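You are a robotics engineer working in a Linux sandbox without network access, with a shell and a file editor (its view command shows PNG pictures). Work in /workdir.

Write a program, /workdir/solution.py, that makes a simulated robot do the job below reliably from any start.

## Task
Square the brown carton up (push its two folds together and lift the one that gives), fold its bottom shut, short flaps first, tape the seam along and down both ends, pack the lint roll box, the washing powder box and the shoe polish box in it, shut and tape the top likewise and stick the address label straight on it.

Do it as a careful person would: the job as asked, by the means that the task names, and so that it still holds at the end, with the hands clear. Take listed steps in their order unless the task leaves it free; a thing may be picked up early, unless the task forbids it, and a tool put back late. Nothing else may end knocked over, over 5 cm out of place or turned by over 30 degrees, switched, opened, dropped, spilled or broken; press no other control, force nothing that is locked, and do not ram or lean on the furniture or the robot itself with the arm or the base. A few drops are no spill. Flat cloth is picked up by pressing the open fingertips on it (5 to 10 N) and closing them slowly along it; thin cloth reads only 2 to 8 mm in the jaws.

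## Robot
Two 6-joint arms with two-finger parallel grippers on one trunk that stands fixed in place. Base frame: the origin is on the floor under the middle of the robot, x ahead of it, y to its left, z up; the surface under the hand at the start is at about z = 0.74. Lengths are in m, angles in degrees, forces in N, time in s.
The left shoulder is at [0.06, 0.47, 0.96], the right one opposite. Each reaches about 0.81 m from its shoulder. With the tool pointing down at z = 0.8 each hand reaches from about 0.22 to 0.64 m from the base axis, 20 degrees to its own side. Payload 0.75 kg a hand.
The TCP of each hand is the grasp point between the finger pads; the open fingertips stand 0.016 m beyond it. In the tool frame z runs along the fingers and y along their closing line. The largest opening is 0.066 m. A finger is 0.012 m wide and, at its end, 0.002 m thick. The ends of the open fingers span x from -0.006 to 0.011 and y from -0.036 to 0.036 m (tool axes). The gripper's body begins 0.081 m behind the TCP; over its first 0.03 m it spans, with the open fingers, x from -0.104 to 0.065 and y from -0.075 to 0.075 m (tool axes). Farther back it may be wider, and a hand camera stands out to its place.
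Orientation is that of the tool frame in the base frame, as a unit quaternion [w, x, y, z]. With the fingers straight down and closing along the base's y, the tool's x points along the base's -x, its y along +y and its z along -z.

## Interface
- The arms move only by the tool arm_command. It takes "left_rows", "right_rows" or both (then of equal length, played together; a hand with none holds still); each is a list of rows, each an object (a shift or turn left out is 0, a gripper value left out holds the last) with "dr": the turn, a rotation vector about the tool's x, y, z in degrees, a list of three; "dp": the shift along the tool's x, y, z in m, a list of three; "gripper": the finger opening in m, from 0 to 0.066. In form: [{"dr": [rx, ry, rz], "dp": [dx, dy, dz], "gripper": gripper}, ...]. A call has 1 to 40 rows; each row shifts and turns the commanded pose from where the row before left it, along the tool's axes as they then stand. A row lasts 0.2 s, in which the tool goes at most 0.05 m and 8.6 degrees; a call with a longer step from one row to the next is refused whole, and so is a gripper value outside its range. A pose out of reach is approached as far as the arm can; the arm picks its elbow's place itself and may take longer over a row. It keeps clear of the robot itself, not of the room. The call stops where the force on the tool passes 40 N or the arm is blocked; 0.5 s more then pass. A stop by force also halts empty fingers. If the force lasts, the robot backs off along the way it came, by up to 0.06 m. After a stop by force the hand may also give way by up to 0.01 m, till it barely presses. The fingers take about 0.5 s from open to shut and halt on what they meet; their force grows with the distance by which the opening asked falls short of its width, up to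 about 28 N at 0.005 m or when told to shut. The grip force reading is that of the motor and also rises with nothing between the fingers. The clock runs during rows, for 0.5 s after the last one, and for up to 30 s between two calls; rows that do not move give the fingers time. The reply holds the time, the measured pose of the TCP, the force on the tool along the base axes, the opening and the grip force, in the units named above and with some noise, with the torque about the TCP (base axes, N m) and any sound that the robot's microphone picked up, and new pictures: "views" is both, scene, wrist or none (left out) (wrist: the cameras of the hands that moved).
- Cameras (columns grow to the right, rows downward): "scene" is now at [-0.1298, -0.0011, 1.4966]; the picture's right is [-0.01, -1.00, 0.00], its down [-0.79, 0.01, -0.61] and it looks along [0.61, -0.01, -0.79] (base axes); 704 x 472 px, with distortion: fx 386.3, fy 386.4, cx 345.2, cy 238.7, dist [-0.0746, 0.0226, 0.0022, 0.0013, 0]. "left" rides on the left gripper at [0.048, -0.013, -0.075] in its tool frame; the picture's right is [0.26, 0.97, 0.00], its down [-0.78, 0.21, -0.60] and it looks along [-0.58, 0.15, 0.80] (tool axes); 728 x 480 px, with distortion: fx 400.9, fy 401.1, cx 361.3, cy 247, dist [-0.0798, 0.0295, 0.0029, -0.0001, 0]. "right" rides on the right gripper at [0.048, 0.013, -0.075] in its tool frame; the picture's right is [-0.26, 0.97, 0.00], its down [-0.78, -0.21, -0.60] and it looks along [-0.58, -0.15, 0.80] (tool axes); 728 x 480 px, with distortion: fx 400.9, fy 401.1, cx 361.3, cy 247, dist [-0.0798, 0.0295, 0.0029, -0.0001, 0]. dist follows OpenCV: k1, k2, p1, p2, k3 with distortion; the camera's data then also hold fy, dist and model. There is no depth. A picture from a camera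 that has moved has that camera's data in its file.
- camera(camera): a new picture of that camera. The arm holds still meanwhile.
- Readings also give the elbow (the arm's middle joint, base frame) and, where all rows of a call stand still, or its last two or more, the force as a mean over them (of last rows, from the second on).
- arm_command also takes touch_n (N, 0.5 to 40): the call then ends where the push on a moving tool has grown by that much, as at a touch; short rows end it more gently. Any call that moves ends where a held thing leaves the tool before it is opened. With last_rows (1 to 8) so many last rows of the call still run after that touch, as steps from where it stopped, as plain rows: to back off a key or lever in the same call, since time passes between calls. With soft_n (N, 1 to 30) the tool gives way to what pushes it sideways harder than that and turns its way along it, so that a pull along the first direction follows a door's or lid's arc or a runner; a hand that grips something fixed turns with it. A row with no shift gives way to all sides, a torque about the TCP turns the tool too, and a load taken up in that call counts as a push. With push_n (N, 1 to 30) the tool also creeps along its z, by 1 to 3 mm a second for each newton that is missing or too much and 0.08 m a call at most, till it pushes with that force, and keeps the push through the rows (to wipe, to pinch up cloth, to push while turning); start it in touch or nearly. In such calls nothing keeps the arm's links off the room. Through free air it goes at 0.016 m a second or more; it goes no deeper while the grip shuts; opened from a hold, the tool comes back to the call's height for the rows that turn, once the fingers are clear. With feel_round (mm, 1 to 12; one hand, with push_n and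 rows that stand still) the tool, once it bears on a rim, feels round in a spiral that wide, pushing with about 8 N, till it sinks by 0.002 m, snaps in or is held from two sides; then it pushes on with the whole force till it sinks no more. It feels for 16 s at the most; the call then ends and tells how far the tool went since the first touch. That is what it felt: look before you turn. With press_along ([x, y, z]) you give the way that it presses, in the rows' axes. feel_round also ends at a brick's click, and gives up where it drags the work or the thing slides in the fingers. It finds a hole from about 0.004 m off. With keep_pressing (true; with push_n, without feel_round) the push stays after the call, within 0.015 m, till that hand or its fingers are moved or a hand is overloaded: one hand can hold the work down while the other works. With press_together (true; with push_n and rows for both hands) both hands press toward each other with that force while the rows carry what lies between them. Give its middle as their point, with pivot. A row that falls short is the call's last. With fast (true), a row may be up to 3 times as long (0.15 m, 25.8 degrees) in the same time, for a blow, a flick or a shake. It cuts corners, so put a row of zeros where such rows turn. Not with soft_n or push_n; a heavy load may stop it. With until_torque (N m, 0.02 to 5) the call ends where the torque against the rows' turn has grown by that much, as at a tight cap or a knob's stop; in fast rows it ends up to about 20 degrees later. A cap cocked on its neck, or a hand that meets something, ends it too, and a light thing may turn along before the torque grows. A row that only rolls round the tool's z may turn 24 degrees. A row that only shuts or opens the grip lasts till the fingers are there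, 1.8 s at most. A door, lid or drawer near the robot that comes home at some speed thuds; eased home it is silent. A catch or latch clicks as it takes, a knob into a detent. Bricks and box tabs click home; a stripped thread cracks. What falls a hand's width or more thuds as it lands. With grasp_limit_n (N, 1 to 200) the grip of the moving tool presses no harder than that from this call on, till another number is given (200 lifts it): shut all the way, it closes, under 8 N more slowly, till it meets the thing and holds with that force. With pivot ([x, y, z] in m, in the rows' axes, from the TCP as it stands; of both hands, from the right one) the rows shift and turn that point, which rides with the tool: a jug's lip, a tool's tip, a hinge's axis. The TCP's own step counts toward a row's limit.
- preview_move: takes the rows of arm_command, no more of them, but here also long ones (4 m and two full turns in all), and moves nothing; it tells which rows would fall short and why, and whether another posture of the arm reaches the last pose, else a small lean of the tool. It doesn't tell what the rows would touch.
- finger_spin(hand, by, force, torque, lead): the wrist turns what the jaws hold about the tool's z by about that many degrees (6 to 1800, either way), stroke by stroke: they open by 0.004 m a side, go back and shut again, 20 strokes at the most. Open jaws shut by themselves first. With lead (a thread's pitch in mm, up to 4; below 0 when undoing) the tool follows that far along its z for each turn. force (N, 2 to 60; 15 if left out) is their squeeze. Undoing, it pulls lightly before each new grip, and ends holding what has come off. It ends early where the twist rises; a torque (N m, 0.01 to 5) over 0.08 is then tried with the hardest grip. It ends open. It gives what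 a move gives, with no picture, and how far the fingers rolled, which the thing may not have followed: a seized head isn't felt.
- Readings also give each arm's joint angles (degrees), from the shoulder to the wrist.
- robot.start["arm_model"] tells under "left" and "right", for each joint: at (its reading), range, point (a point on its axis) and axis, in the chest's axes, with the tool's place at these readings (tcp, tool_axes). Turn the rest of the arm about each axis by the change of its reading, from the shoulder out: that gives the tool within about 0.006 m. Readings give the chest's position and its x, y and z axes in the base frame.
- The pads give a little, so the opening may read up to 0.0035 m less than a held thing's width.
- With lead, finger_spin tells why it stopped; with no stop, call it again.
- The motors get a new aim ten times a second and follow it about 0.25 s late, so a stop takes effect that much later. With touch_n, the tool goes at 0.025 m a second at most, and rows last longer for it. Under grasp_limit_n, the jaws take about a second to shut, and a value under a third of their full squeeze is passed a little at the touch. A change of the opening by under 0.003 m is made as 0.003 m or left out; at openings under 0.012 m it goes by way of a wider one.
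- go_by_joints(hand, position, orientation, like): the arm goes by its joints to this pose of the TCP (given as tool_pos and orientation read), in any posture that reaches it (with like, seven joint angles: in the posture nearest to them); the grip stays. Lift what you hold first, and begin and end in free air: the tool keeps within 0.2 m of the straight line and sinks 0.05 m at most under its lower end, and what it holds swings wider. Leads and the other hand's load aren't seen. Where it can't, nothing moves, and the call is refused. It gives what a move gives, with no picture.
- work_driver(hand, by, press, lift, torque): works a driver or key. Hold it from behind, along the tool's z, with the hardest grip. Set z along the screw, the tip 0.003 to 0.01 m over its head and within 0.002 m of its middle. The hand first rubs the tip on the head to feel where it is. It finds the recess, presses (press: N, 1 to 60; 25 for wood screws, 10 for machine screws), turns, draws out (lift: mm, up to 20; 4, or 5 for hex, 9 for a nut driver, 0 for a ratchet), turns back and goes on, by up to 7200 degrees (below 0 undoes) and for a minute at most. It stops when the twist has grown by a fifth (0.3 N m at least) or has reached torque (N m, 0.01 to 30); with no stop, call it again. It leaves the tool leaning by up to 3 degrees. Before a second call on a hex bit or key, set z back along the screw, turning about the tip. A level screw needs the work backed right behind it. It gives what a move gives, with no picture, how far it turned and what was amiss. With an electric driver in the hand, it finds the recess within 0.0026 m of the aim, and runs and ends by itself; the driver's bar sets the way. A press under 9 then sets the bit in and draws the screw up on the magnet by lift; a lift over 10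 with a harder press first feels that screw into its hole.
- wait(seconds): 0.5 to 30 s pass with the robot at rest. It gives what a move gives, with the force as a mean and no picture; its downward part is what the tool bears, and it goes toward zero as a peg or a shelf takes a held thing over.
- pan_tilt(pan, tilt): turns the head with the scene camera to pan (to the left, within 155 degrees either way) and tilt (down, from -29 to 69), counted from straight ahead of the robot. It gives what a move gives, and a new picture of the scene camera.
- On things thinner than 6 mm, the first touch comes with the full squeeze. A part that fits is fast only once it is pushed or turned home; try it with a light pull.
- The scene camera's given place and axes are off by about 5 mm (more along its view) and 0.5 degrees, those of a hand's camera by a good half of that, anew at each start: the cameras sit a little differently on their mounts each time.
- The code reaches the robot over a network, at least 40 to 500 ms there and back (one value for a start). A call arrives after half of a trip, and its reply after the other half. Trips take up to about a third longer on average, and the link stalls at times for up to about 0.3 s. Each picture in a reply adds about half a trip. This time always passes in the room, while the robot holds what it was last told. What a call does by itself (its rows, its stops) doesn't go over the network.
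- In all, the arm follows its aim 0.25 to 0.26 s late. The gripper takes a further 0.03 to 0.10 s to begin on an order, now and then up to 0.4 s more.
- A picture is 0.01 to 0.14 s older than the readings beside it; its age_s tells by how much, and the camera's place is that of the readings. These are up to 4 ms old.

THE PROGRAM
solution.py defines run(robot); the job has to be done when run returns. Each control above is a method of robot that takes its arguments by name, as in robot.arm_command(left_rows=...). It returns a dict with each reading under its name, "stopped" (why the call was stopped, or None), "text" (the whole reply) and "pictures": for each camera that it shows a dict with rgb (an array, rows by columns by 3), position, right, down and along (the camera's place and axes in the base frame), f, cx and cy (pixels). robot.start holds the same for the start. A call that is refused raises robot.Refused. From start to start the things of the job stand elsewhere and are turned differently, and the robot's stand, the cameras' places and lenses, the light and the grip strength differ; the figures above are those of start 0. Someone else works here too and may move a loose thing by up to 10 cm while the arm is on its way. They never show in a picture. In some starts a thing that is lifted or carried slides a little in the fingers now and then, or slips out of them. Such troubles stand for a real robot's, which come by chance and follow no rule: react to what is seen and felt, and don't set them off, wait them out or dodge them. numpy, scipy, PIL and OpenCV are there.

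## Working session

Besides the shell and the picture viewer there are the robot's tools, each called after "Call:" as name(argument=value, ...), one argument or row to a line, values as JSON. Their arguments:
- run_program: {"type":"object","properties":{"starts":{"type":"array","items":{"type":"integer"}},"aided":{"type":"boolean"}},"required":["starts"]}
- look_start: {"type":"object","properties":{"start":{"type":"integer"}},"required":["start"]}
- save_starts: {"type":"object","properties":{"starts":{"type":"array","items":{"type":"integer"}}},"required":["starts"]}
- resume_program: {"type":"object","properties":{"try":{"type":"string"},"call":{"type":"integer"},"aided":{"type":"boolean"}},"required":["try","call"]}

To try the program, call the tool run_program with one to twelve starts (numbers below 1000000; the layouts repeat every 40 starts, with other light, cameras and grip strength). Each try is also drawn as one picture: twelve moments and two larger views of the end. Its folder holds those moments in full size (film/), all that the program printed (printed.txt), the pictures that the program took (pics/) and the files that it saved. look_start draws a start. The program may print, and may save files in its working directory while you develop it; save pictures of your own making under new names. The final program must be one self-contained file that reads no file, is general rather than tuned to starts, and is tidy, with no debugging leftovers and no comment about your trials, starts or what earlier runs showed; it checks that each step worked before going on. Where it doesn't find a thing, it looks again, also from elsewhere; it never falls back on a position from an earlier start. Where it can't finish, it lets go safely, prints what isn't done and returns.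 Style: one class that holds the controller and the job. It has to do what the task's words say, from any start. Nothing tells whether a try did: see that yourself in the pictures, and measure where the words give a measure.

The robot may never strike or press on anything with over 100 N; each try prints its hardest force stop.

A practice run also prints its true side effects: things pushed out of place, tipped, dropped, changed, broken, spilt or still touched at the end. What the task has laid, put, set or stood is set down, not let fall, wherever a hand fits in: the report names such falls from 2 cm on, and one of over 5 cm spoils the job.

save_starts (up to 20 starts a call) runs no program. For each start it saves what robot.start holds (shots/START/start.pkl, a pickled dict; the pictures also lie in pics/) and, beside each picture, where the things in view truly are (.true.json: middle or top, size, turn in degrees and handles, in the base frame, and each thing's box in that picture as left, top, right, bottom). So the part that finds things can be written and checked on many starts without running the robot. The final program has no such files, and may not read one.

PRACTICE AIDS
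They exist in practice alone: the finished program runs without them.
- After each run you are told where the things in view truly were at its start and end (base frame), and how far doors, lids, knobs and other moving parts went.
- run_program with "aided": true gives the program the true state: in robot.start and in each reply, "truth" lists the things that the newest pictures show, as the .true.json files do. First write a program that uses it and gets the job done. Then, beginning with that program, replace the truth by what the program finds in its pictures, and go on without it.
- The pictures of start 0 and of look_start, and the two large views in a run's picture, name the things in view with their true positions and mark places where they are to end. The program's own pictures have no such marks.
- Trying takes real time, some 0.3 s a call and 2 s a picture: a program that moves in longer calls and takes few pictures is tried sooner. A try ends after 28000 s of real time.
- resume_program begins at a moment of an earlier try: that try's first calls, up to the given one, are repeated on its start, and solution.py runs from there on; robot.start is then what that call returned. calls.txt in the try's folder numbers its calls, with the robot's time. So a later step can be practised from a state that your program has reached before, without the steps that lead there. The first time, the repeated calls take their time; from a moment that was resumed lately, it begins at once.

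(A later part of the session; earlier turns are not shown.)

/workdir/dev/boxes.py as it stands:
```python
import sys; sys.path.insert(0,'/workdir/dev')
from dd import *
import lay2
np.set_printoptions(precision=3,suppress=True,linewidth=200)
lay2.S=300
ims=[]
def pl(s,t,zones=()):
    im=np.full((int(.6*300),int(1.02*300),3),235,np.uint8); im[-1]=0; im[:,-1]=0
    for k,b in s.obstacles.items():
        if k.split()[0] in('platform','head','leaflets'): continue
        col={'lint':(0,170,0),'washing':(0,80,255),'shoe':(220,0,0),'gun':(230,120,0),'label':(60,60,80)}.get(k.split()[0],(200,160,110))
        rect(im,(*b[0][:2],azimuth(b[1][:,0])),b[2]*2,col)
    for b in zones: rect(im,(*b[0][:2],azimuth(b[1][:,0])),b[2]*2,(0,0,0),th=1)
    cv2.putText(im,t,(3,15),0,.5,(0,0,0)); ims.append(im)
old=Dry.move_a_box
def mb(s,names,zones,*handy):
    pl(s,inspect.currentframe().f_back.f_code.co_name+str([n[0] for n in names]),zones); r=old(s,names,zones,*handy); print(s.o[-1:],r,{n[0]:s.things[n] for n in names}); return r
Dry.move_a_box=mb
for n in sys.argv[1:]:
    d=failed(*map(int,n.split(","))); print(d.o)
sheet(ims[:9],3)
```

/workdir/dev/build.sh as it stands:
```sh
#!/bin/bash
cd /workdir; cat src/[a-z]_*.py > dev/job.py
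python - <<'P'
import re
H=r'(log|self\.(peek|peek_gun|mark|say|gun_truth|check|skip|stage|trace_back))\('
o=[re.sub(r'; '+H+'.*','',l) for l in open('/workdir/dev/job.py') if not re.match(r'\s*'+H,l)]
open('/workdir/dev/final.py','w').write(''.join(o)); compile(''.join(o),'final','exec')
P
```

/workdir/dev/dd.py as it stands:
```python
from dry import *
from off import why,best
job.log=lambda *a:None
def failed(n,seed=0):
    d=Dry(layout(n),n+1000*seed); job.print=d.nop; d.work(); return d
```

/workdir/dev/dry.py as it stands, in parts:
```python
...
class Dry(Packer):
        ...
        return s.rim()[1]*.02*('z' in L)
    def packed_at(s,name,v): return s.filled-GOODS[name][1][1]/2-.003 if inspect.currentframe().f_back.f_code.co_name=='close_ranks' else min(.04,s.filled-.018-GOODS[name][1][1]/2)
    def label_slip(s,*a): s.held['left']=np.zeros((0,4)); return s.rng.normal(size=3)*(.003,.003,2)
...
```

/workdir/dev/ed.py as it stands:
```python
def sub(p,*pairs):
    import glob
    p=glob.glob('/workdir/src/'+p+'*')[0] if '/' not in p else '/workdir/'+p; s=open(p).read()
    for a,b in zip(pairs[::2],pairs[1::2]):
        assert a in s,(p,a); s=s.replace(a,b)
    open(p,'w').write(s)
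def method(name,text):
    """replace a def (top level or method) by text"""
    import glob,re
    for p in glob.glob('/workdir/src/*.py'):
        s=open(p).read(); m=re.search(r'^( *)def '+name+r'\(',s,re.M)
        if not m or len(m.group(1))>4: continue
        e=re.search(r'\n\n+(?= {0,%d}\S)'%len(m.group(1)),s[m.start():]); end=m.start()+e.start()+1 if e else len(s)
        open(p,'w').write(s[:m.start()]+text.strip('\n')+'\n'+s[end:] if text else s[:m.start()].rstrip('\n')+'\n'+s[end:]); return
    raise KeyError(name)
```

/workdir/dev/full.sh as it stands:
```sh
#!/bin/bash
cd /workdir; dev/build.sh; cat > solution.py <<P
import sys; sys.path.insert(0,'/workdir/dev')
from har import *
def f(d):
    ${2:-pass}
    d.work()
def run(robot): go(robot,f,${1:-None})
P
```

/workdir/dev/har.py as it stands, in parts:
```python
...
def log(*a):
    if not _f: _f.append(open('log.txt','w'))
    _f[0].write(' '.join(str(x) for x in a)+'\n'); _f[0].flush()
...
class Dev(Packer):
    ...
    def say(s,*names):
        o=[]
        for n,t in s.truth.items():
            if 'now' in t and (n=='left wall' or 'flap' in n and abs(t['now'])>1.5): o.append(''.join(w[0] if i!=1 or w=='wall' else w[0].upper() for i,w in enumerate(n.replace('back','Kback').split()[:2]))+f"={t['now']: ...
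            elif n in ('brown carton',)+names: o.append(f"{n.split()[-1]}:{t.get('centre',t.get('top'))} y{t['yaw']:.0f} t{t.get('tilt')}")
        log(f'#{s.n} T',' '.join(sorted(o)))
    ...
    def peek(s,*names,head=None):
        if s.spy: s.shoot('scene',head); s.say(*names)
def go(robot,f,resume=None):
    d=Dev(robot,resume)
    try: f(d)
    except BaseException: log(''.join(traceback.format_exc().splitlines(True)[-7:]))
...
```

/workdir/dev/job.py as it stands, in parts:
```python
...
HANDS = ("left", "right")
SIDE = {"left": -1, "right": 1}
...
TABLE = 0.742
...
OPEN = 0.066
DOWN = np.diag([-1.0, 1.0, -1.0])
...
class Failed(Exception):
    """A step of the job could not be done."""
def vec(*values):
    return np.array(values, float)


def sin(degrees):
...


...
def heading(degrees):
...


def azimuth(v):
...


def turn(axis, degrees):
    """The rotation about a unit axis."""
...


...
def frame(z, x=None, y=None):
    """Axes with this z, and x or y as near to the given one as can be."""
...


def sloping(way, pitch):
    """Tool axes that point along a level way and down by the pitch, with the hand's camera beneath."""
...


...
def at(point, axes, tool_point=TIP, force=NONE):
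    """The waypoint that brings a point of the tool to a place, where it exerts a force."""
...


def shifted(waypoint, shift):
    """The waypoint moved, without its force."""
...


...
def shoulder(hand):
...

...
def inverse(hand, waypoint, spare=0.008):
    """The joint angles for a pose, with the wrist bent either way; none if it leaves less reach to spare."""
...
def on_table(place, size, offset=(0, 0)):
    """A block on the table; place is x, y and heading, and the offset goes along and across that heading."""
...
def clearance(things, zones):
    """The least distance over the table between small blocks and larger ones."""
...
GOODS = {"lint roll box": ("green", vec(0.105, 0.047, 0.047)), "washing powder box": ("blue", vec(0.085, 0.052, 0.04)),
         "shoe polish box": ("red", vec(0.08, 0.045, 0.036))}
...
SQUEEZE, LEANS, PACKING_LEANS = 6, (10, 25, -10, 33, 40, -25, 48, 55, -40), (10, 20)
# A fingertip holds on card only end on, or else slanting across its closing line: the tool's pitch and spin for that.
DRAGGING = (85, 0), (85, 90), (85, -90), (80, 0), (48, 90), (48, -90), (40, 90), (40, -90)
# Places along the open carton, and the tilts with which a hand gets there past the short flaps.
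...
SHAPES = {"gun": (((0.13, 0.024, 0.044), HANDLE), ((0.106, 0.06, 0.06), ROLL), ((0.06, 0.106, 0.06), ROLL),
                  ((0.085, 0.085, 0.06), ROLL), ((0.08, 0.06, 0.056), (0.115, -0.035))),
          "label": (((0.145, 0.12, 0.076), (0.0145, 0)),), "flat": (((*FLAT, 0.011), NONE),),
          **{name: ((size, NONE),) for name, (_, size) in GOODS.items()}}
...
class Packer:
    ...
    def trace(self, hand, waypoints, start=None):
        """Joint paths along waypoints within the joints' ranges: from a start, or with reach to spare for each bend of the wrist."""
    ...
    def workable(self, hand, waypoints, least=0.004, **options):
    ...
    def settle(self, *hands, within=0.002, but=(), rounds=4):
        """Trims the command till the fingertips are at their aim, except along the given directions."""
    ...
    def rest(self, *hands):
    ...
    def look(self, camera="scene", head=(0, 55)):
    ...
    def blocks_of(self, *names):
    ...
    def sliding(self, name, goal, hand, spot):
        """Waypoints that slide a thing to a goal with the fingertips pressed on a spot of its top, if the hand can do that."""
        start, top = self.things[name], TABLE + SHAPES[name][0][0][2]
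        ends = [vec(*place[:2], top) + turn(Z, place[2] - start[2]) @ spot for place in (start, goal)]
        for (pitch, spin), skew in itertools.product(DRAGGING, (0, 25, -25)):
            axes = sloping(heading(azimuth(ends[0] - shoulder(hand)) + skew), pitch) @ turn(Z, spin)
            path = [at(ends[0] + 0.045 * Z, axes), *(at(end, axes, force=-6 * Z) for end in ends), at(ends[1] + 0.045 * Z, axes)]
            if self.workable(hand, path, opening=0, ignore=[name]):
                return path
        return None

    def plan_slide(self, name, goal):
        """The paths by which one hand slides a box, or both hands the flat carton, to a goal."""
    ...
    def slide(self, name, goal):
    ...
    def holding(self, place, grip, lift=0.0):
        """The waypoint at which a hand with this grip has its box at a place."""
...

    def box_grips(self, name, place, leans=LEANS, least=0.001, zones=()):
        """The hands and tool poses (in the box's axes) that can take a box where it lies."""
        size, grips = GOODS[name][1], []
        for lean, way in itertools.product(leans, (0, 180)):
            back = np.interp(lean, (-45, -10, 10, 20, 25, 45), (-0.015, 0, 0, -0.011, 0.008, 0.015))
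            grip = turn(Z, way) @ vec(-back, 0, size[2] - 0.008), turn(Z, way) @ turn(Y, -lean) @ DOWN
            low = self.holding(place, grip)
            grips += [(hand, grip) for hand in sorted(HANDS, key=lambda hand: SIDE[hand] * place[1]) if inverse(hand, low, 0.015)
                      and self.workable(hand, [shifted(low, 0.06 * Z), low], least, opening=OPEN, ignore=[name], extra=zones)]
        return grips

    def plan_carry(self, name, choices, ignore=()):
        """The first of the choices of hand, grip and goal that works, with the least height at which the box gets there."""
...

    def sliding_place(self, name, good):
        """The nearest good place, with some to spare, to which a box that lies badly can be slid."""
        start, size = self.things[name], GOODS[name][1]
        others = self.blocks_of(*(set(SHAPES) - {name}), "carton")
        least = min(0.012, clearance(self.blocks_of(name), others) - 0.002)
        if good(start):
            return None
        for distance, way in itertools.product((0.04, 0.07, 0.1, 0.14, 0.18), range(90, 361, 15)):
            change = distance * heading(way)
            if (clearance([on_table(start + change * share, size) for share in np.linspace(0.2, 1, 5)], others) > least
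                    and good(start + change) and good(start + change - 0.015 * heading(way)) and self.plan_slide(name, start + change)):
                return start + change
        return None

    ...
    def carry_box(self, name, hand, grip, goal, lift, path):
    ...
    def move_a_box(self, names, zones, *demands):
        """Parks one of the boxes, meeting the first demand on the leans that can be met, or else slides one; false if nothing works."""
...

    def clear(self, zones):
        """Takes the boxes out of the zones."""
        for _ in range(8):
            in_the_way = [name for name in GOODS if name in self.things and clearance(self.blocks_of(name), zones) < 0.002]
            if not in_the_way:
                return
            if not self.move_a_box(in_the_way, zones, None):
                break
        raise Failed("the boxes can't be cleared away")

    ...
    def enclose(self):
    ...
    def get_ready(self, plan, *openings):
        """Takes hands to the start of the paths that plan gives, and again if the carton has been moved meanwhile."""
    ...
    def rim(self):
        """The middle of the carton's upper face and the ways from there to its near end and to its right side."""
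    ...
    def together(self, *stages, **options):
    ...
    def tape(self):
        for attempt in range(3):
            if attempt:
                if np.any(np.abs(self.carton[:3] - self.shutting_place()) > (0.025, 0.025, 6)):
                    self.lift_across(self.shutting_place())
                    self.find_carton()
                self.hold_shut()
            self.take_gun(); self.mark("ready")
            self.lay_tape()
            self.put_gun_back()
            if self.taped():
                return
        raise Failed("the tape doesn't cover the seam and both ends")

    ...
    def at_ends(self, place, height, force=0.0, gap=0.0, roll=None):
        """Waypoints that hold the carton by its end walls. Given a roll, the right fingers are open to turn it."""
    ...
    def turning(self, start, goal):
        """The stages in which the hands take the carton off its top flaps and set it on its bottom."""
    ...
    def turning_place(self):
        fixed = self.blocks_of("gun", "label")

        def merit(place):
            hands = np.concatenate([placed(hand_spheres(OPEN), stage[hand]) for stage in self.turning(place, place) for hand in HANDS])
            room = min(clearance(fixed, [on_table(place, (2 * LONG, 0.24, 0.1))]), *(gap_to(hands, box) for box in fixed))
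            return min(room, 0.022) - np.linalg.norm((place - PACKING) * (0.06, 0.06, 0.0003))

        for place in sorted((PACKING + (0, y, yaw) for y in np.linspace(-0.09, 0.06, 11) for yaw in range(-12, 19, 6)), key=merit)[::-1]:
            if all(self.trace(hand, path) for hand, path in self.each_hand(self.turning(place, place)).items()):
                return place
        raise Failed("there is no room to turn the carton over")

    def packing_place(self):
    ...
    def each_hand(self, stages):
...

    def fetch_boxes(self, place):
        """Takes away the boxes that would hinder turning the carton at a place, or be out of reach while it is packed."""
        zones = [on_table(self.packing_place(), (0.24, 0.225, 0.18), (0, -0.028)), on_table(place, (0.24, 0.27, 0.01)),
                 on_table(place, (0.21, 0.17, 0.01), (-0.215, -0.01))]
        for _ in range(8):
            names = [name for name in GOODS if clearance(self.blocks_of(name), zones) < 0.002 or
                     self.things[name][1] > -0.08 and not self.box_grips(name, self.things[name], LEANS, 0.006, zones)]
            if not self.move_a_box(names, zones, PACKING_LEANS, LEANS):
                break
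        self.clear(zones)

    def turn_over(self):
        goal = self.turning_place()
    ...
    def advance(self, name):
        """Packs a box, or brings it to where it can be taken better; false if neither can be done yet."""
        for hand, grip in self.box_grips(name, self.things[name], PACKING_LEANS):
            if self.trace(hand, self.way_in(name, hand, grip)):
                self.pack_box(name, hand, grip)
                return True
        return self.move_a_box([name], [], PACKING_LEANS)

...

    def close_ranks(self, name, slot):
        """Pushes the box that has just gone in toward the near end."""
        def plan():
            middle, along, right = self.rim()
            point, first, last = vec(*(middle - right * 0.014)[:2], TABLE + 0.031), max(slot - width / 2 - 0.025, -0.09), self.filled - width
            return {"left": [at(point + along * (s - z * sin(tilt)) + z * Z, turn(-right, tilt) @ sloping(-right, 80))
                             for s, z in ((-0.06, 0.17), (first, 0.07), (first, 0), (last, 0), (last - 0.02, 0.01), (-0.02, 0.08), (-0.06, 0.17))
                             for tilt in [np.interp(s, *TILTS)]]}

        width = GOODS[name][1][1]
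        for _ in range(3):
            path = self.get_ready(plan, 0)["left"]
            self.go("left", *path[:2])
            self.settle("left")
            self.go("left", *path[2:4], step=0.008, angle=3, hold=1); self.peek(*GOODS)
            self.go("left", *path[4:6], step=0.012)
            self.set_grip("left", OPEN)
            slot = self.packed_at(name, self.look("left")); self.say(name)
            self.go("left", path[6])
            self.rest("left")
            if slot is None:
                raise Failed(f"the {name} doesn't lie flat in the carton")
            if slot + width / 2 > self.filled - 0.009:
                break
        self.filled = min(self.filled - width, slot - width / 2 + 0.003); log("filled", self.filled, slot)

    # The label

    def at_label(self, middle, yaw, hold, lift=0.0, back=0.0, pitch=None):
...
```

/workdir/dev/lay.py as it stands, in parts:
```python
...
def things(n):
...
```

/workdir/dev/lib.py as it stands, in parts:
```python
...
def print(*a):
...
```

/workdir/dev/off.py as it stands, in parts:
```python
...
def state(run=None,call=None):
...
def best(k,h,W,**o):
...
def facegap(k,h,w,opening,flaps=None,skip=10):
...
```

Call:
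resume_program(
  try="142_start48",
  call=458,
  aided=true,
)

```text
start 48: the program ran to its end; ended at 1162 s after 150 calls; force stops 0; side effects: none; picture: runs/146_start48/film.png
truly, at the start (base frame, m): brown carton middle [0.401, -0.033, 0.742], turned -78.0 degrees; lint roll box middle [0.622, 0.041, 0.763], turned -81.0 degrees; brown carton inside top [0.357, -0.042, 0.818], turned -78.0 degrees; washing powder box middle [0.623, -0.125, 0.76], turned 132.0 degrees; shoe polish box middle [0.661, -0.253, 0.758], turned 29.0 degrees; address label middle [0.47, 0.205, 0.815], turned -69.0 degrees; brown carton left bottom flap middle [0.311, -0.016, 0.748], turned to 0.0 degrees (shut 90.0, open 0.0); brown carton left wall middle [0.394, 0.002, 0.748], turned to 2.0 degrees (shut 90.0, open 0.0); label feeder middle [0.494, 0.215, 0.777], turned -69.0 degrees; brown carton back bottom flap middle [0.346, -0.198, 0.751], turned to 0.0 degrees (shut 90.0, open 0.0); brown carton front bottom flap middle [0.314, -0.051, 0.742], turned to 0.0 degrees (shut 90.0, open 0.0); brown carton left top flap middle [0.477, 0.02, 0.748], turned to 0.0 degrees (shut 90.0, open 0.0); brown carton back wall middle [0.433, -0.179, 0.751], turned to 178.0 degrees (shut 90.0, open 0.0); brown carton front top flap middle [0.488, -0.014, 0.742], turned to 0.0 degrees (shut 90.0, open 0.0); red tape gun middle [0.421, -0.394, 0.769], turned 2.0 degrees; brown carton back top flap middle [0.52, -0.16, 0.751], turned to 0.0 degrees (shut 90.0, open 0.0)
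truly, at the end (base frame, m): brown carton middle [0.41, 0.04, 0.792], turned -90.0 degrees; lint roll box middle [0.618, 0.043, 0.763], turned -81.0 degrees; brown carton inside top [0.333, 0.04, 0.748], turned -90.0 degrees; washing powder box middle [0.359, 0.117, 0.767], turned 81.0 degrees; shoe polish box middle [0.353, 0.067, 0.764], turned -99.0 degrees; address label middle [0.47, 0.205, 0.815], turned -69.0 degrees; red tape gun middle [0.413, -0.399, 0.769], turned -1.0 degrees; twin castor middle [0.555, 0.558, 0.784], turned -90.0 degrees; twin castor middle [0.555, 0.482, 0.784], turned -90.0 degrees; twin castor middle [0.635, 0.558, 0.784], turned -90.0 degrees; twin castor middle [0.635, 0.482, 0.784], turned -90.0 degrees; castor block middle [0.595, 0.53, 0.753], turned -90.0 degrees; brown carton left top flap middle [0.332, 0.152, 0.877], turned to -1.0 degrees (shut 90.0, open 0.0)
truly, parts that move: brown carton left bottom flap turns from 90 (shut) to 0 (open) degrees: 0 at the start, -13.5 to 98.5 on the way, 89.8 at the end; brown carton left wall turns from 90 (shut) to 0 (open) degrees: 2 at the start, 2 to 135 on the way, 89.3 at the end; brown carton back bottom flap turns from 90 (shut) to 0 (open) degrees: 0 at the start, -10.2 to 90.3 on the way, 90.1 at the end; brown carton front bottom flap turns from 90 (shut) to 0 (open) degrees: 0 at the start, -1.5 to 90.7 on the way, 90.1 at the end; brown carton left top flap turns from 90 (shut) to 0 (open) degrees: 0 at the start, -14.4 to 0 on the way, -1 at the end; brown carton back wall turns from 90 (shut) to 0 (open) degrees: 178 at the start, 45 to 178 on the way, 90.7 at the end; brown carton front top flap turns from 90 (shut) to 0 (open) degrees: 0 at the start, -82.6 to 3.1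 on the way, -43.5 at the end; brown carton back top flap turns from 90 (shut) to 0 (open) degrees: 0 at the start, -1.8 to 3.8 on the way, 0 at the end
```

```bash
cd /workdir; dev/l.sh 146 458 1000 220 | grep -v '^pinch\|T gun\|rip\|^lead' | cut -c1-200 | head -90
```

```text
#463 T C[.408 .003] y-90 fT=-41
#472 T C[.404 .002] y-91 fT=-82
#474 T C[.404 .002] y-91 fT=-44
carton [.329 . 88 .468 . . . -46. ] .288
#481 T C[.404 .002] y-91 fT=-44
== mark 481 splayed t=946
refine washing powder box [.62 -.132 41] [-.004 -.003 2.483] .581
carried washing powder box [.56 -.14 23]
#498 T box:[.564 -.131 .76] y114 t0 C[.404 .002] y-91 fT=-44
refine washing powder box [.561 -.137 23] [.001 .003 -.207] .564
== mark 501 pack t=977
refine washing powder box [.562 -.137 23] [.001 . -.06 ] .577
== mark 513 held t=994
#518 T C[.404 .002] y-91 fT=-44
#523 T box:[.347 .043 .769] y89 t10 C[.404 .002] y-91 fT=-44
packed [.348 .044 -1.423] .496
#527 T box:[.347 .046 .767] y89 t0 C[.404 .002] y-91 fT=-44
#534 T C[.404 .002] y-91 fT=-44
#537 T box:[.354 .088 .767] y76 t0 box:[.618 .043 .763] y-81 t0 box:[.661 -.253 .758] y29 t0 C[.405 .013] y-91 fT=-44
packed [.345 .087 -14] .274
#540 T box:[.354 .088 .767] y76 t0 C[.405 .013] y-91 fT=-44
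filled .058 .087
== mark 543 pack t=1049
refine shoe polish box [.66 -.26 117] [-.001 -.001 -2.169] .274
slid shoe polish box [.661 -.26 119] [.593 -.241 119]
#555 T box:[.594 -.236 .758] y29 t0 C[.405 .013] y-91 fT=-44
refine shoe polish box [.592 -.243 117] [-.001 -.001 -2.187] .236
== mark 560 pack t=1074
refine shoe polish box [.595 -.245 117] [.002 -.002 -1.713] .638
== mark 569 held t=1091
#574 T C[.405 .013] y-91 fT=-44
#579 T box:[.349 .039 .77] y-91 t2 C[.408 .02] y-90 fT=-44
packed [.349 .037 -1.071] .491
#583 T box:[.35 .04 .763] y-90 t5 C[.409 .028] y-90 fT=-44
#590 T C[.409 .028] y-90 fT=-44
carton [.334 .024 89 .467 . . . -46. ] .275
#593 T C[.409 .028] y-90 fT=-44
#601 T box:[.353 .067 .764] y-99 t6 box:[.359 .117 .767] y81 t0 box:[.618 .043 .763] y-81 t0 C[.41 .04] y-90 fT=-44
packed [.355 .062 -10] .262
#604 T box:[.353 .067 .764] y-99 t6 C[.41 .04] y-90 fT=-44
filled .013 .038
== mark 607 pack t=1161
Stopped: the boxes can't be packed. Not done: pack the boxes fold the top tape the top stick the label on
pack < fill < work
#608 T box:[.353 .067 .764] y-99 t6 box:[.359 .117 .767] y81 t0 box:[.618 .043 .763] y-81 t0 C[.41 .04] y-90 fT=-44 gun:[.413 -.399 .769] y-1 t0 label:[.47 .20
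== mark 608 FAILED t=1161
```

```bash
cd /workdir/dev; export OMP_NUM_THREADS=1; sed -i 's/sheet(ims\[:9\],3)/sheet(ims[:20],4)/' boxes.py; python boxes.py 3,3 20,3 2>&1 | cut -c1-200
```

```text
['cs'] True {'s': array([ 0.592, -0.259, 54.513])}
['sl'] True {'l': array([ 0.47 ,  0.004, 50.649])}
['sl'] True {'l': array([ 0.54 ,  0.004, 50.125])}
['sl'] True {'l': array([ 0.476,  0.005, 48.612])}
['sl'] True {'l': array([ 0.545, -0.011, 48.354])}
['sl'] True {'l': array([ 0.505, -0.022, 47.285])}
['sl'] False {'l': array([ 0.505, -0.022, 47.285])}
['sl'] False {'l': array([ 0.505, -0.022, 47.285])}
['cs', 'sf', 'sl', 'sl', 'sl', 'sl', 'sl', "FAIL the boxes can't be cleared away clear<fetch_boxes<turn_over"]
['cs'] True {'s': array([  0.59 ,  -0.179, -20.018])}
['cw'] True {'l': array([ 0.622,  0.142, 86.   ]), 'w': array([  0.321,   0.201, -33.598])}
['cw'] False {'l': array([ 0.622,  0.142, 86.   ])}
['cw'] False {'l': array([ 0.622,  0.142, 86.   ])}
['Pwl'] False {'l': array([ 0.622,  0.142, 86.   ])}
['Psr'] False {'l': array([ 0.622,  0.142, 86.   ])}
['cs', 'sf', 'cw', 'Pwl', 'Psr', "FAIL the boxes can't be packed pack<fill"]
```

View /workdir/tmp/m.png

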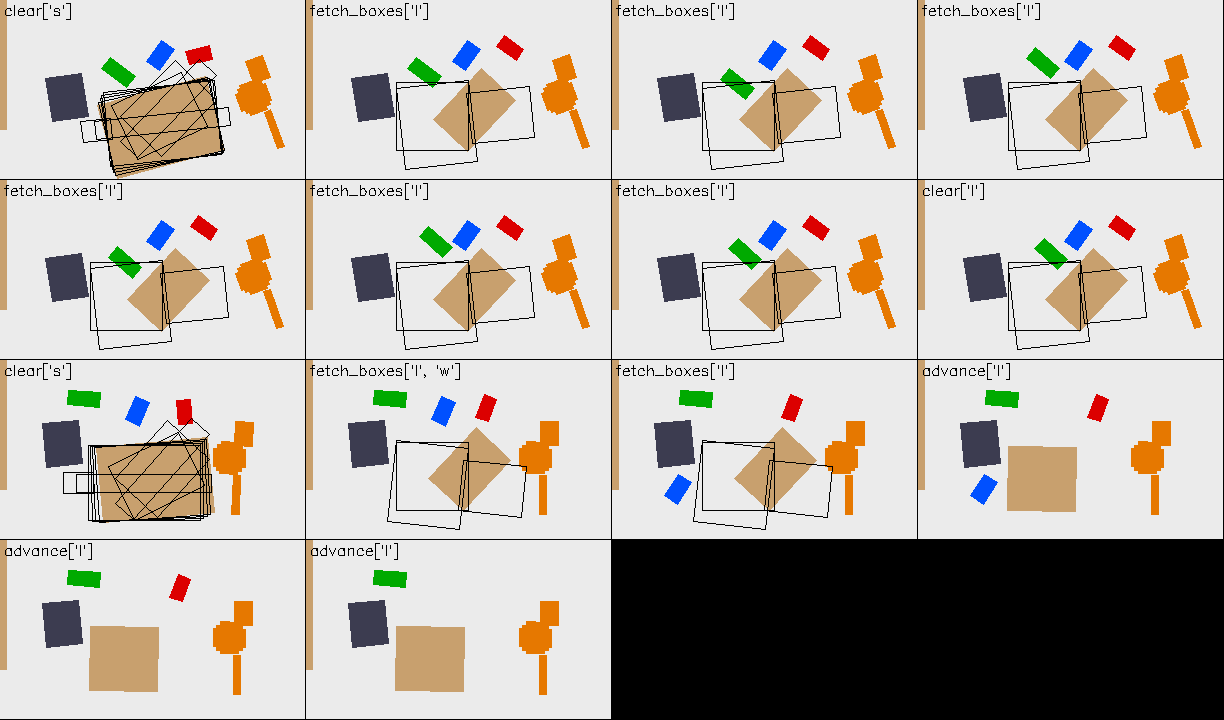

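```bash
cd /workdir; python - <<'E'
import sys; sys.path.insert(0,'dev')
from ed import *
method('parking','''
    def lies_well(self, name, place, zones, leans, spare=0.0):
        """Whether a box at a place is outside the zones, and a hand can take it there with one of the leans, if any are given."""
        return (clearance([on_table(place, GOODS[name][1])], zones) > 0.002 + spare
                and (not leans or any(self.box_grips(name, place, leans, 0.001 + 0.7 * spare, zones))))

    def parking(self, name, zones, leans):
        """Choices of hand, grip and goal that bring a box to a free place where it lies well, the nearest first."""
        start, size = self.things[name], GOODS[name][1]
        grips = list(self.box_grips(name, start))
        others = self.blocks_of(*(set(SHAPES) - {name}), "carton", "other work")
        spots = [vec(x, y) for x in np.arange(0.275, 0.66, 0.015) for y in np.arange(-0.38, 0.37, 0.02)]
        spots.sort(key=lambda spot: np.linalg.norm(spot - start[:2]) + (abs(spot[1]) < 0.13) + 0.2 * (spot[1] < -0.35))
        for twists, spot, hand in itertools.product(((0, 35, -35), (70, -70, 105, -105)), spots, {hand: None for hand, _ in grips}):
            outward = spot - shoulder(hand)[:2]
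            for goal in (vec(*spot, 0.7 * azimuth(outward) + twist) for twist in twists):
                if (np.linalg.norm(outward) < (0.6 if leans == PACKING_LEANS else 0.69) and clearance([on_table(goal, size)], others) > 0.025
                        and self.lies_well(name, goal, zones, leans, 0.01)):
                    yield from ((hand, grip, goal + 180 * Z * (grip[1][0, 0] > 0)) for owner, grip in grips if owner == hand)
''')
method('sliding_place','''
    def sliding_place(self, name, zones, leans):
        """The nearest place to which a box can be slid so that it lies well, even if it stays a little behind."""
        start, size = self.things[name], GOODS[name][1]
        others = self.blocks_of(*(set(SHAPES) - {name}), "carton")
        least = min(0.012, clearance(self.blocks_of(name), others) - 0.002)
        for distance, way in itertools.product((0.04, 0.07, 0.1, 0.14, 0.18), range(60, 420, 15)):
            change = distance * heading(way)
            if (clearance([on_table(start + change * share, size) for share in np.linspace(0.2, 1, 5)], others) > least
                    and all(self.lies_well(name, start + change - lag * heading(way), zones, leans, 0.004) for lag in (0, 0.015))
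                    and self.plan_slide(name, start + change)):
                return start + change
        return None
''')
method('box_grips','''
    def box_grips(self, name, place, leans=LEANS, least=0.001, zones=()):
        """The hands and tool poses (in the box's axes) that can take a box at a place."""
        size = GOODS[name][1]
        for lean, way, hand in itertools.product(leans, (0, 180), sorted(HANDS, key=lambda hand: SIDE[hand] * place[1])):
            back = np.interp(lean, (-45, -10, 10, 20, 25, 45), (-0.015, 0, 0, -0.011, 0.008, 0.015))
            grip = turn(Z, way) @ vec(-back, 0, size[2] - 0.008), turn(Z, way) @ turn(Y, -lean) @ DOWN
            low = self.holding(place, grip)
            if inverse(hand, low, 0.015) and self.workable(hand, [shifted(low, 0.06 * Z), low], least, opening=OPEN, ignore=[name], extra=zones):
                yield hand, grip
''')
method('move_a_box','''
    def move_box(self, name, *demands):
        """Carries or slides a box so that it meets an earlier demand (zones and leans) than it does now; false if it can't."""
        for demand in itertools.takewhile(lambda demand: not self.lies_well(name, self.things[name], *demand), demands):
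            plan = self.plan_carry(name, self.parking(name, *demand))
            if plan:
                self.carry_box(name, *plan)
                return True
            goal = self.sliding_place(name, *demand)
            if goal is not None:
                self.slide(name, goal)
                return True
        return False

    def boxes_in(self, zones):
        """The boxes on the table that reach into the zones, from right to left."""
        return sorted((name for name in GOODS if name in self.things and not self.lies_well(name, self.things[name], zones, None)),
                      key=lambda name: self.things[name][1])
''')
method('clear','''
    def clear(self, zones):
        """Takes the boxes out of the zones."""
        for _ in range(8):
            if not any(self.move_box(name, (zones, None), ([], LEANS)) for name in self.boxes_in(zones)):
                break
        if self.boxes_in(zones):
            raise Failed("the boxes can't be cleared away")
''')
method('fetch_boxes','''
    def fetch_boxes(self, place):
        """Takes away the boxes that would hinder turning the carton at a place, or be hard to reach while it is packed."""
        zones = [on_table(self.packing_place(), (0.24, 0.225, 0.18), (0, -0.028)), on_table(place, (0.24, 0.27, 0.01)),
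                 on_table(place, (0.21, 0.17, 0.01), (-0.215, -0.01))]
        for name in GOODS:
            if name in self.boxes_in(zones) or self.things[name][1] > -0.08:
                for _ in range(5):
                    if not self.move_box(name, *itertools.product((zones, []), (PACKING_LEANS, LEANS))):
                        break
        self.clear(zones)
''')
sub('j_',"return self.move_a_box([name], [], PACKING_LEANS)","return self.move_box(name, ([], PACKING_LEANS), ([], LEANS))")
sub('c_',"(48, 90), (48, -90), (40, 90)","(48, 90), (48, -90), (53, 90), (53, -90), (40, 90)")
sub('f_',"DRAGGING, (0, 25, -25))","DRAGGING, (0, 25, -25, 45, -45))")
sub('dev/boxes.py',"old=Dry.move_a_box","old=Dry.move_box","def mb(s,names,zones,*handy):","def mb(s,name,*handy):\n    names=[name]; zones=handy[0][0]","r=old(s,names,zones,*handy)","r=old(s,name,*handy)","Dry.move_a_box=mb","Dry.move_box=mb")
E
dev/build.sh; cd dev; cat > f1.py <<'E'
from off import *
k=state('142_start48',458)
for c in [(0.335,0,90),(0.305,-0.05,105),(0.335,0.03,88)]:
  k.carton[:3]=c; k.enclose()
  middle, along, right = k.rim()
  print(c)
  for spin in (90,-90):
   for side,pitch in ((0.017,80),(0.017,72)):
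    for s,tilts in ((-0.07,(-24,-18,-12)),(-0.03,(-10,0,10)),(0.0,(0,10,20)),(0.06,(18,24,30))):
        o=[]
        for tilt in tilts:
            point=vec(*(middle - right * side)[:2], TABLE + 0.028)
            W=[at(point + along * (s - z * sin(tilt)) + z * Z, turn(-right, tilt) @ sloping(right, pitch)@turn(Z,spin)) for z in (0.04,0)]
            o.append((tilt,facegap(k,'left',W[1],0.04),facegap(k,'left',W[1],0.04,skip=0),*[(best(k,h,W,ignore=['carton']) or '-')[0] for h in HANDS]))
        if pitch==80: print(spin,pitch,s,o)
E
python f1.py
```

```text
(0.335, 0, 90)
90 80 -0.07 [(-24, -15, -15, 0.94, '-'), (-18, -18, -18, 0.7, 0.76), (-12, -16, -16, 0.31, 1.0)]
90 80 -0.03 [(-10, -15, -15, 0.92, 0.61), (0, -12, -12, '-', 1.0), (10, -14, -14, '-', 1.0)]
90 80 0.0 [(0, -12, -12, 0.84, 0.74), (10, -14, -14, '-', 1.0), (20, -17, -17, '-', 1.0)]
90 80 0.06 [(18, -18, -18, 0.66, 0.77), (24, -15, -15, '-', 1.0), (30, -17, -17, '-', 1.0)]
-90 80 -0.07 [(-24, -15, -15, 0.9, '-'), (-18, -23, -23, 0.63, 0.84), (-12, -15, -15, 0.18, 1.0)]
-90 80 -0.03 [(-10, -14, -14, 0.85, 0.7), (0, -24, -24, '-', 1.0), (10, -25, -25, '-', 1.0)]
-90 80 0.0 [(0, -12, -12, 0.76, 0.83), (10, -25, -25, '-', 1.0), (20, -16, -16, '-', 1.0)]
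-90 80 0.06 [(18, -17, -17, 0.54, 0.83), (24, -16, -16, '-', 1.0), (30, -18, -18, '-', 1.0)]
(0.305, -0.05, 105)
90 80 -0.07 [(-24, -15, -15, 0.77, 1.0), (-18, -18, -18, 0.39, 1.0), (-12, -16, -16, '-', 1.0)]
90 80 -0.03 [(-10, -15, -15, 0.69, 1.0), (0, -12, -12, '-', 1.0), (10, -14, -14, '-', 1.0)]
90 80 0.0 [(0, -12, -12, 0.57, 1.0), (10, -14, -14, '-', 1.0), (20, -17, -17, '-', 1.0)]
90 80 0.06 [(18, -18, -18, '-', 1.0), (24, -15, -15, '-', 1.0), (30, -17, -17, '-', 1.0)]
-90 80 -0.07 [(-24, -15, -15, 0.7, 1.0), (-18, -23, -23, 0.27, 1.0), (-12, -15, -15, '-', 1.0)]
-90 80 -0.03 [(-10, -14, -14, 0.59, 1.0), (0, -24, -24, '-', 1.0), (10, -25, -25, '-', 1.0)]
-90 80 0.0 [(0, -12, -12, 0.45, 1.0), (10, -25, -25, '-', 1.0), (20, -16, -16, '-', 1.0)]
-90 80 0.06 [(18, -17, -17, '-', 1.0), (24, -16, -16, '-', 1.0), (30, -18, -18, '-', 1.0)]
(0.335, 0.03, 88)
90 80 -0.07 [(-24, -15, -15, 1.0, '-'), (-18, -18, -18, 1.0, '-'), (-12, -16, -16, 0.85, 0.69)]
90 80 -0.03 [(-10, -15, -15, 1.0, '-'), (0, -12, -12, 0.82, 0.79), (10, -14, -14, '-', 1.0)]
90 80 0.0 [(0, -12, -12, 1.0, '-'), (10, -14, -14, 0.69, 0.88), (20, -17, -17, '-', 1.0)]
90 80 0.06 [(18, -18, -18, 1.0, 0.21), (24, -15, -15, 0.72, 0.61), (30, -17, -17, '-', 0.85)]
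-90 80 -0.07 [(-24, -15, -15, 1.0, '-'), (-18, -23, -23, 1.0, '-'), (-12, -15, -15, 0.78, 0.78)]
-90 80 -0.03 [(-10, -14, -14, 1.0, '-'), (0, -24, -24, 0.74, 0.87), (10, -25, -25, '-', 1.0)]
-90 80 0.0 [(0, -12, -12, 1.0, '-'), (10, -25, -25, 0.6, 0.94), (20, -16, -16, '-', 1.0)]
-90 80 0.06 [(18, -17, -17, 1.0, 0.33), (24, -16, -16, 0.61, 0.67), (30, -18, -18, '-', 0.89)]
```

```bash
cd /workdir/dev; sed -i 's/for side,pitch in ((0.017,80),(0.017,72))/for side,pitch in ((0.014,93),)/; s/if pitch==80: //' f1.py; python f1.py
```

```text
(0.335, 0, 90)
90 93 -0.07 [(-24, 7, 7, 1.0, 0.86), (-18, 8, 8, 1.0, 1.0), (-12, 4, 4, 0.93, 1.0)]
90 93 -0.03 [(-10, 4, 4, 1.0, 1.0), (0, 9, 9, 0.89, 1.0), (10, 3, 3, '-', 1.0)]
90 93 0.0 [(0, -4, -4, 1.0, 1.0), (10, 9, 9, 0.74, 1.0), (20, 9, 9, '-', 1.0)]
90 93 0.06 [(18, -16, -16, 1.0, 1.0), (24, 0, 0, 0.75, 1.0), (30, 3, 3, '-', 1.0)]
-90 93 -0.07 [(-24, -9, -9, 1.0, 0.95), (-18, -21, -21, 1.0, 1.0), (-12, -14, -14, 0.86, 1.0)]
-90 93 -0.03 [(-10, -10, -10, 1.0, 1.0), (0, -24, -24, 0.8, 1.0), (10, -26, -26, '-', 1.0)]
-90 93 0.0 [(0, -4, -4, 1.0, 1.0), (10, -26, -26, 0.65, 1.0), (20, -16, -16, '-', 1.0)]
-90 93 0.06 [(18, 9, 9, 1.0, 1.0), (24, 6, 6, 0.64, 1.0), (30, 1, 1, '-', 1.0)]
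(0.305, -0.05, 105)
90 93 -0.07 [(-24, 7, 7, 0.39, 1.0), (-18, 8, 8, 0.31, 1.0), (-12, 4, 4, '-', 1.0)]
90 93 -0.03 [(-10, 4, 4, 0.3, 1.0), (0, 9, 9, '-', 1.0), (10, 3, 3, '-', 1.0)]
90 93 0.0 [(0, -4, -4, 0.28, 1.0), (10, 9, 9, '-', 1.0), (20, 9, 9, '-', 1.0)]
90 93 0.06 [(18, -16, -16, 0.32, 1.0), (24, 0, 0, '-', 1.0), (30, 3, 3, '-', 1.0)]
-90 93 -0.07 [(-24, -9, -9, 0.94, 1.0), (-18, -21, -21, 0.6, 1.0), (-12, -14, -14, '-', 1.0)]
-90 93 -0.03 [(-10, -10, -10, 0.86, 1.0), (0, -24, -24, '-', 1.0), (10, -26, -26, '-', 1.0)]
-90 93 0.0 [(0, -4, -4, 0.73, 1.0), (10, -26, -26, '-', 1.0), (20, -16, -16, '-', 1.0)]
-90 93 0.06 [(18, 9, 9, '-', 1.0), (24, 6, 6, '-', 1.0), (30, 1, 1, '-', 1.0)]
(0.335, 0.03, 88)
90 93 -0.07 [(-24, 7, 7, 1.0, '-'), (-18, 8, 8, 1.0, 0.79), (-12, 4, 4, 1.0, 1.0)]
90 93 -0.03 [(-10, 4, 4, 1.0, 0.65), (0, 9, 9, 1.0, 1.0), (10, 3, 3, 0.77, 1.0)]
90 93 0.0 [(0, -4, -4, 1.0, 0.8), (10, 9, 9, 1.0, 1.0), (20, 9, 9, 0.48, 1.0)]
90 93 0.06 [(18, -16, -16, 1.0, 0.85), (24, 0, 0, 1.0, 1.0), (30, 3, 3, 0.84, 1.0)]
-90 93 -0.07 [(-24, -9, -9, 1.0, '-'), (-18, -21, -21, 1.0, 0.89), (-12, -14, -14, 1.0, 1.0)]
-90 93 -0.03 [(-10, -10, -10, 1.0, 0.75), (0, -24, -24, 1.0, 1.0), (10, -26, -26, 0.67, 1.0)]
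-90 93 0.0 [(0, -4, -4, 1.0, 0.89), (10, -26, -26, 1.0, 1.0), (20, -16, -16, '-', 1.0)]
-90 93 0.06 [(18, 9, 9, 1.0, 0.92), (24, 6, 6, 1.0, 1.0), (30, 1, 1, 0.75, 1.0)]
```

```bash
cd /workdir; python - <<'E'
import sys; sys.path.insert(0,'dev')
from ed import *
method('close_ranks','''
    def close_ranks(self, name, slot):
        """Pushes the box that has just gone in toward the near end, with two fingertips so that it stays square."""
        def plan():
            middle, along, right = self.rim()
            point, path = vec(*(middle - right * 0.015)[:2], TABLE + 0.026), []
            first, last = max(slot - width / 2 - 0.026, -0.085), self.filled - width - 0.009
            for s, z in ((-0.02, 0.18), (first, 0.07), (first, 0), (last, 0), (last - 0.02, 0.01), (-0.03, 0.08), (-0.02, 0.18)):
                tilt = np.interp(s, (-0.085, -0.03, 0, 0.06), (-22, 0, 12, 27))
                path.append(at(point + along * (s - z * sin(tilt)) + z * Z, turn(-right, tilt) @ frame(-Z - 0.05 * right, x=-along)))
            return {"right": path}

        width = GOODS[name][1][1]
        for _ in range(3):
            path = self.get_ready(plan, 0.045)["right"]
            self.go("right", *path[:2])
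            self.settle("right")
            self.go("right", *path[2:4], step=0.008, angle=3, hold=1); self.peek(*GOODS)
            self.go("right", *path[4:6], step=0.012)
            slot = self.packed_at(name, self.look("right")); self.say(name)
            self.go("right", path[6])
            self.rest("right")
            if slot is None:
                raise Failed(f"the {name} doesn't lie flat in the carton")
            if slot + width / 2 > self.filled - 0.009:
                break
        self.filled = min(self.filled - width, slot - width / 2 + 0.002); log("filled", self.filled, slot)
''')
method('lift_across','''
    def lifting(self, goal):
        """The stages in which the hands carry the shut carton between them to a goal."""
        half = (0.06, 0, 0.03), (0.02, 0, 0.012), (0.02, 0, 0), (0.02, SQUEEZE, 0), (0.032, SQUEEZE, 0)
        return [self.at_ends(place, self.height - TABLE + lift, force, gap) for place, order in ((self.carton, half), (goal, half[::-1]))
                for lift, force, gap in order]

    def lift_across(self, goal):
        self.get_ready(lambda: self.each_hand(self.lifting(goal)), 0)
        stages = self.lifting(goal)
        self.together(*stages[:2])
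        self.settle(*HANDS, within=0.004)
        self.together(*stages[2:6], step=0.008, angle=4); self.peek()
        self.together(*stages[6:], step=0.008); self.peek()
        self.carton[:3] = goal
        self.enclose()
''')
sub('j_','''            if all(self.trace(hand, path) for hand, path in self.each_hand(self.turning(place, place)).items()):
''','''            if all(self.trace(hand, path) for stages in (self.turning(place, place), self.lifting(place))
                   for hand, path in self.each_hand(stages).items()):
''')
E
dev/full.sh "('142_start48',312)"; cd dev; export OMP_NUM_THREADS=1; (time python dry.py 3) > ../tmp/dry3.txt 2>&1 &
sleep 1; cat /workdir/src/k_label.py
```

```text
    # The label

    def at_label(self, middle, yaw, hold, lift=0.0, back=0.0, pitch=None):
        """The waypoint that pinches the free end of a label; hold is the hand's skew, pitch and spin."""
        way = heading(yaw + hold[0])
        return at(middle - 0.04 * heading(yaw) + lift * Z - back * way, sloping(way, pitch or hold[1]) @ turn(Z, hold[2]))

    def peeling(self, hold):
        place = self.things["label"]
        return [self.at_label(vec(*place[:2], TABLE + LABEL_HEIGHT), place[2], hold, *stage)
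                for stage in ((0.05, 0.03), (0.006, 0.03), (0, 0), (0.05, -0.005), (0.12, 0))]

    def label_place(self):
        """Where the label belongs: along the seam, toward its left."""
        middle, _, right = self.rim()
        return middle - 0.026 * right, self.carton[2] + 180

    def laying(self, hold, slip=NONE):
        """Waypoints that set the label's drooping end on the carton and unroll the rest from there."""
        middle, yaw = self.label_place()
        middle = middle - turn(Z, yaw) @ vec(0.04 + slip[0], slip[1], 0) + 0.04 * heading(yaw - slip[2])
        return [self.at_label(middle, yaw - slip[2], hold, *stage) for stage in (
            (0.11, -0.013, 12), (0.07, -0.013, 12), (0.043, -0.013, 12), (0.03, -0.007, 18), (0.018, -0.002, 24), (0.008, 0, 26))]

    def take_label(self):
        """Peels the label off its feeder by the free end, and tells how the hand holds it."""
        for _ in range(3):
            self.locate("label")
            holds = [(skew, pitch, spin) for skew in (0, -20, 20, -40, 40) for pitch in (18, 28, 38) for spin in (90, -90)]
            hold = next((hold for hold in holds if self.workable("left", self.peeling(hold), 0.008, ignore=["label"], opening=0.035)
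                         and self.workable("left", self.laying(hold), ignore=["carton"])), None)
            if hold is None:
                raise Failed("the label is out of reach")
            self.approach("left", self.peeling(hold), 0.035)
            if self.refine("label", "left", "scene"):
                path = self.peeling(hold)
                self.go("left", path[1])
                self.settle("left")
                self.pinch("left", path[2:3])
                self.go("left", *path[3:], step=0.006)
                self.held["left"] = rod(0.05 * Z, 0.085 * Z, 0.05, 2)
                return hold
        raise Failed("the label doesn't stay in its place")

    def label_slip(self, hold):
        """How far the held label lies along and across from where it was pinched, and how it is turned."""
        tip, yaw = self.point("left"), azimuth(self.pose("left")[1][:, 2]) - hold[0]
        self.held["left"] = np.zeros((0, 4))
        views, slip = [self.look()], (0, 0, 0, 16)
        for spread in ((0.008, 0.012, 12, 3), (0.004, 0.004, 4, 3)):
            slip, quality = fit(views, hanging_label(tip, yaw), slip, spread, "white")
        log("label slip", slip, quality); self.say("address label")
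        if quality < 0.15:
            raise Failed("the label is not in the fingers")
        return slip[:3]

    def dabbing(self, middle, yaw, stations):
        """Waypoints that press the right fingertips on the label at stations along it; wiping would drag the carton."""
        spots = [at(middle + s * heading(yaw), sloping(heading(yaw + 170), 60), vec(0.011, 0, 0.016), -6 * Z) for s in stations]
        return [shifted(spots[0], 0.05 * Z)] + [waypoint for spot in spots for waypoint in (
            shifted(spot, 0.01 * Z), shifted(spot, NONE), spot, spot, shifted(spot, 0.012 * Z))]

    def label_on_carton(self):
        """The middle and heading of the label on the carton."""
        middle, yaw = self.label_place()
        view, model = self.look(), lambda p: label_model(p, middle[2] - TABLE)
        place = best_fit([fit([view], model, (*middle[:2], yaw + twist), (0.02, 0.02, 10), "white") for twist in (0, -12, 12)], 0.3)
        log("label", place, middle, yaw); self.say("address label")
        if place is None:
            raise Failed("the label is not on the carton")
        return vec(*place[:2], middle[2]), place[2]

    def stick_label(self):
        hold = self.take_label()
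        self.go("left", self.get_ready(lambda: {"left": self.laying(hold)}, None)["left"][1])
        self.settle("left"); self.mark("over")
        path = self.laying(hold, self.label_slip(hold))
        self.go("left", path[1])
        self.settle("left")
        self.go("left", *path[2:], step=0.005, hold=1)
        path = self.dabbing(*self.label_place(), [0.025])
        self.approach("right", path, 0.035)
        self.go("right", *path[1:-1], step=0.008)
        self.set_grip("left", 0.012)
        self.shift("left", -0.06 * self.aim["left"][1][:, 2] * (1, 1, 0.3), step=0.005)
        self.go("right", path[-1], path[0])
        self.find_carton()
        for opening in (0.056, 0.018):
            path = self.dabbing(*self.label_on_carton(), np.linspace(0.052, -0.052, 10))
            self.approach("right", path, opening)
            self.settle("right")
            self.go("right", *path[1:], path[0], step=0.01)
            self.find_carton()
        middle, yaw = self.label_on_carton()
        if abs(wrap(yaw - self.carton[2], 180)) > 5 or np.any(np.abs((middle - self.rim()[0]) @ turn(Z, yaw))[:2] + LABEL / 2 > (LONG, SHORT)):
            raise Failed("the label sits askew")
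```

Call:
resume_program(
  try="142_start48",
  call=312,
  aided=true,
)

```text
start 48: the program ran to its end; ended at 1098 s after 294 calls; force stops 0; side effects: none; picture: runs/147_start48/film.png
truly, at the start (base frame, m): brown carton middle [0.401, -0.033, 0.742], turned -78.0 degrees; lint roll box middle [0.622, 0.041, 0.763], turned -81.0 degrees; brown carton inside top [0.357, -0.042, 0.818], turned -78.0 degrees; washing powder box middle [0.623, -0.125, 0.76], turned 132.0 degrees; shoe polish box middle [0.661, -0.253, 0.758], turned 29.0 degrees; address label middle [0.47, 0.205, 0.815], turned -69.0 degrees; brown carton left bottom flap middle [0.311, -0.016, 0.748], turned to 0.0 degrees (shut 90.0, open 0.0); brown carton left wall middle [0.394, 0.002, 0.748], turned to 2.0 degrees (shut 90.0, open 0.0); label feeder middle [0.494, 0.215, 0.777], turned -69.0 degrees; brown carton back bottom flap middle [0.346, -0.198, 0.751], turned to 0.0 degrees (shut 90.0, open 0.0); brown carton front bottom flap middle [0.314, -0.051, 0.742], turned to 0.0 degrees (shut 90.0, open 0.0); brown carton left top flap middle [0.477, 0.02, 0.748], turned to 0.0 degrees (shut 90.0, open 0.0); brown carton back wall middle [0.433, -0.179, 0.751], turned to 178.0 degrees (shut 90.0, open 0.0); brown carton front top flap middle [0.488, -0.014, 0.742], turned to 0.0 degrees (shut 90.0, open 0.0); red tape gun middle [0.421, -0.394, 0.769], turned 2.0 degrees; brown carton back top flap middle [0.52, -0.16, 0.751], turned to 0.0 degrees (shut 90.0, open 0.0)
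truly, at the end (base frame, m): brown carton middle [0.421, 0.046, 0.792], turned -91.0 degrees; lint roll box middle [0.363, 0.131, 0.771], turned -90.0 degrees; brown carton inside top [0.344, 0.047, 0.748], turned -91.0 degrees; washing powder box middle [0.364, 0.064, 0.766], turned 90.0 degrees; shoe polish box middle [0.362, 0.004, 0.765], turned -91.0 degrees; address label middle [0.47, 0.206, 0.815], turned -69.0 degrees; red tape gun middle [0.413, -0.399, 0.769], turned -1.0 degrees; twin castor middle [0.555, 0.558, 0.784], turned -90.0 degrees; twin castor middle [0.555, 0.482, 0.784], turned -90.0 degrees; brown carton left top flap middle [0.345, 0.159, 0.877], turned to -1.9 degrees (shut 90.0, open 0.0); twin castor middle [0.635, 0.558, 0.784], turned -90.0 degrees; twin castor middle [0.635, 0.482, 0.784], turned -90.0 degrees; castor block middle [0.595, 0.53, 0.753], turned -90.0 degrees
truly, parts that move: brown carton left bottom flap turns from 90 (shut) to 0 (open) degrees: 0 at the start, -13.5 to 98.5 on the way, 89.7 at the end; brown carton left wall turns from 90 (shut) to 0 (open) degrees: 2 at the start, 2 to 135 on the way, 89.3 at the end; brown carton back bottom flap turns from 90 (shut) to 0 (open) degrees: 0 at the start, -10.2 to 90.3 on the way, 90.1 at the end; brown carton front bottom flap turns from 90 (shut) to 0 (open) degrees: 0 at the start, -1.5 to 90.7 on the way, 90.1 at the end; brown carton left top flap turns from 90 (shut) to 0 (open) degrees: 0 at the start, -15 to 0 on the way, -1.9 at the end; brown carton back wall turns from 90 (shut) to 0 (open) degrees: 178 at the start, 45 to 178 on the way, 90.7 at the end; brown carton front top flap turns from 90 (shut) to 0 (open) degrees: 0 at the start, -84.6 to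 3.1 on the way, -42.4 at the end; brown carton back top flap turns from 90 (shut) to 0 (open) degrees: 0 at the start, -1.8 to 3.8 on the way, -0.4 at the end
```

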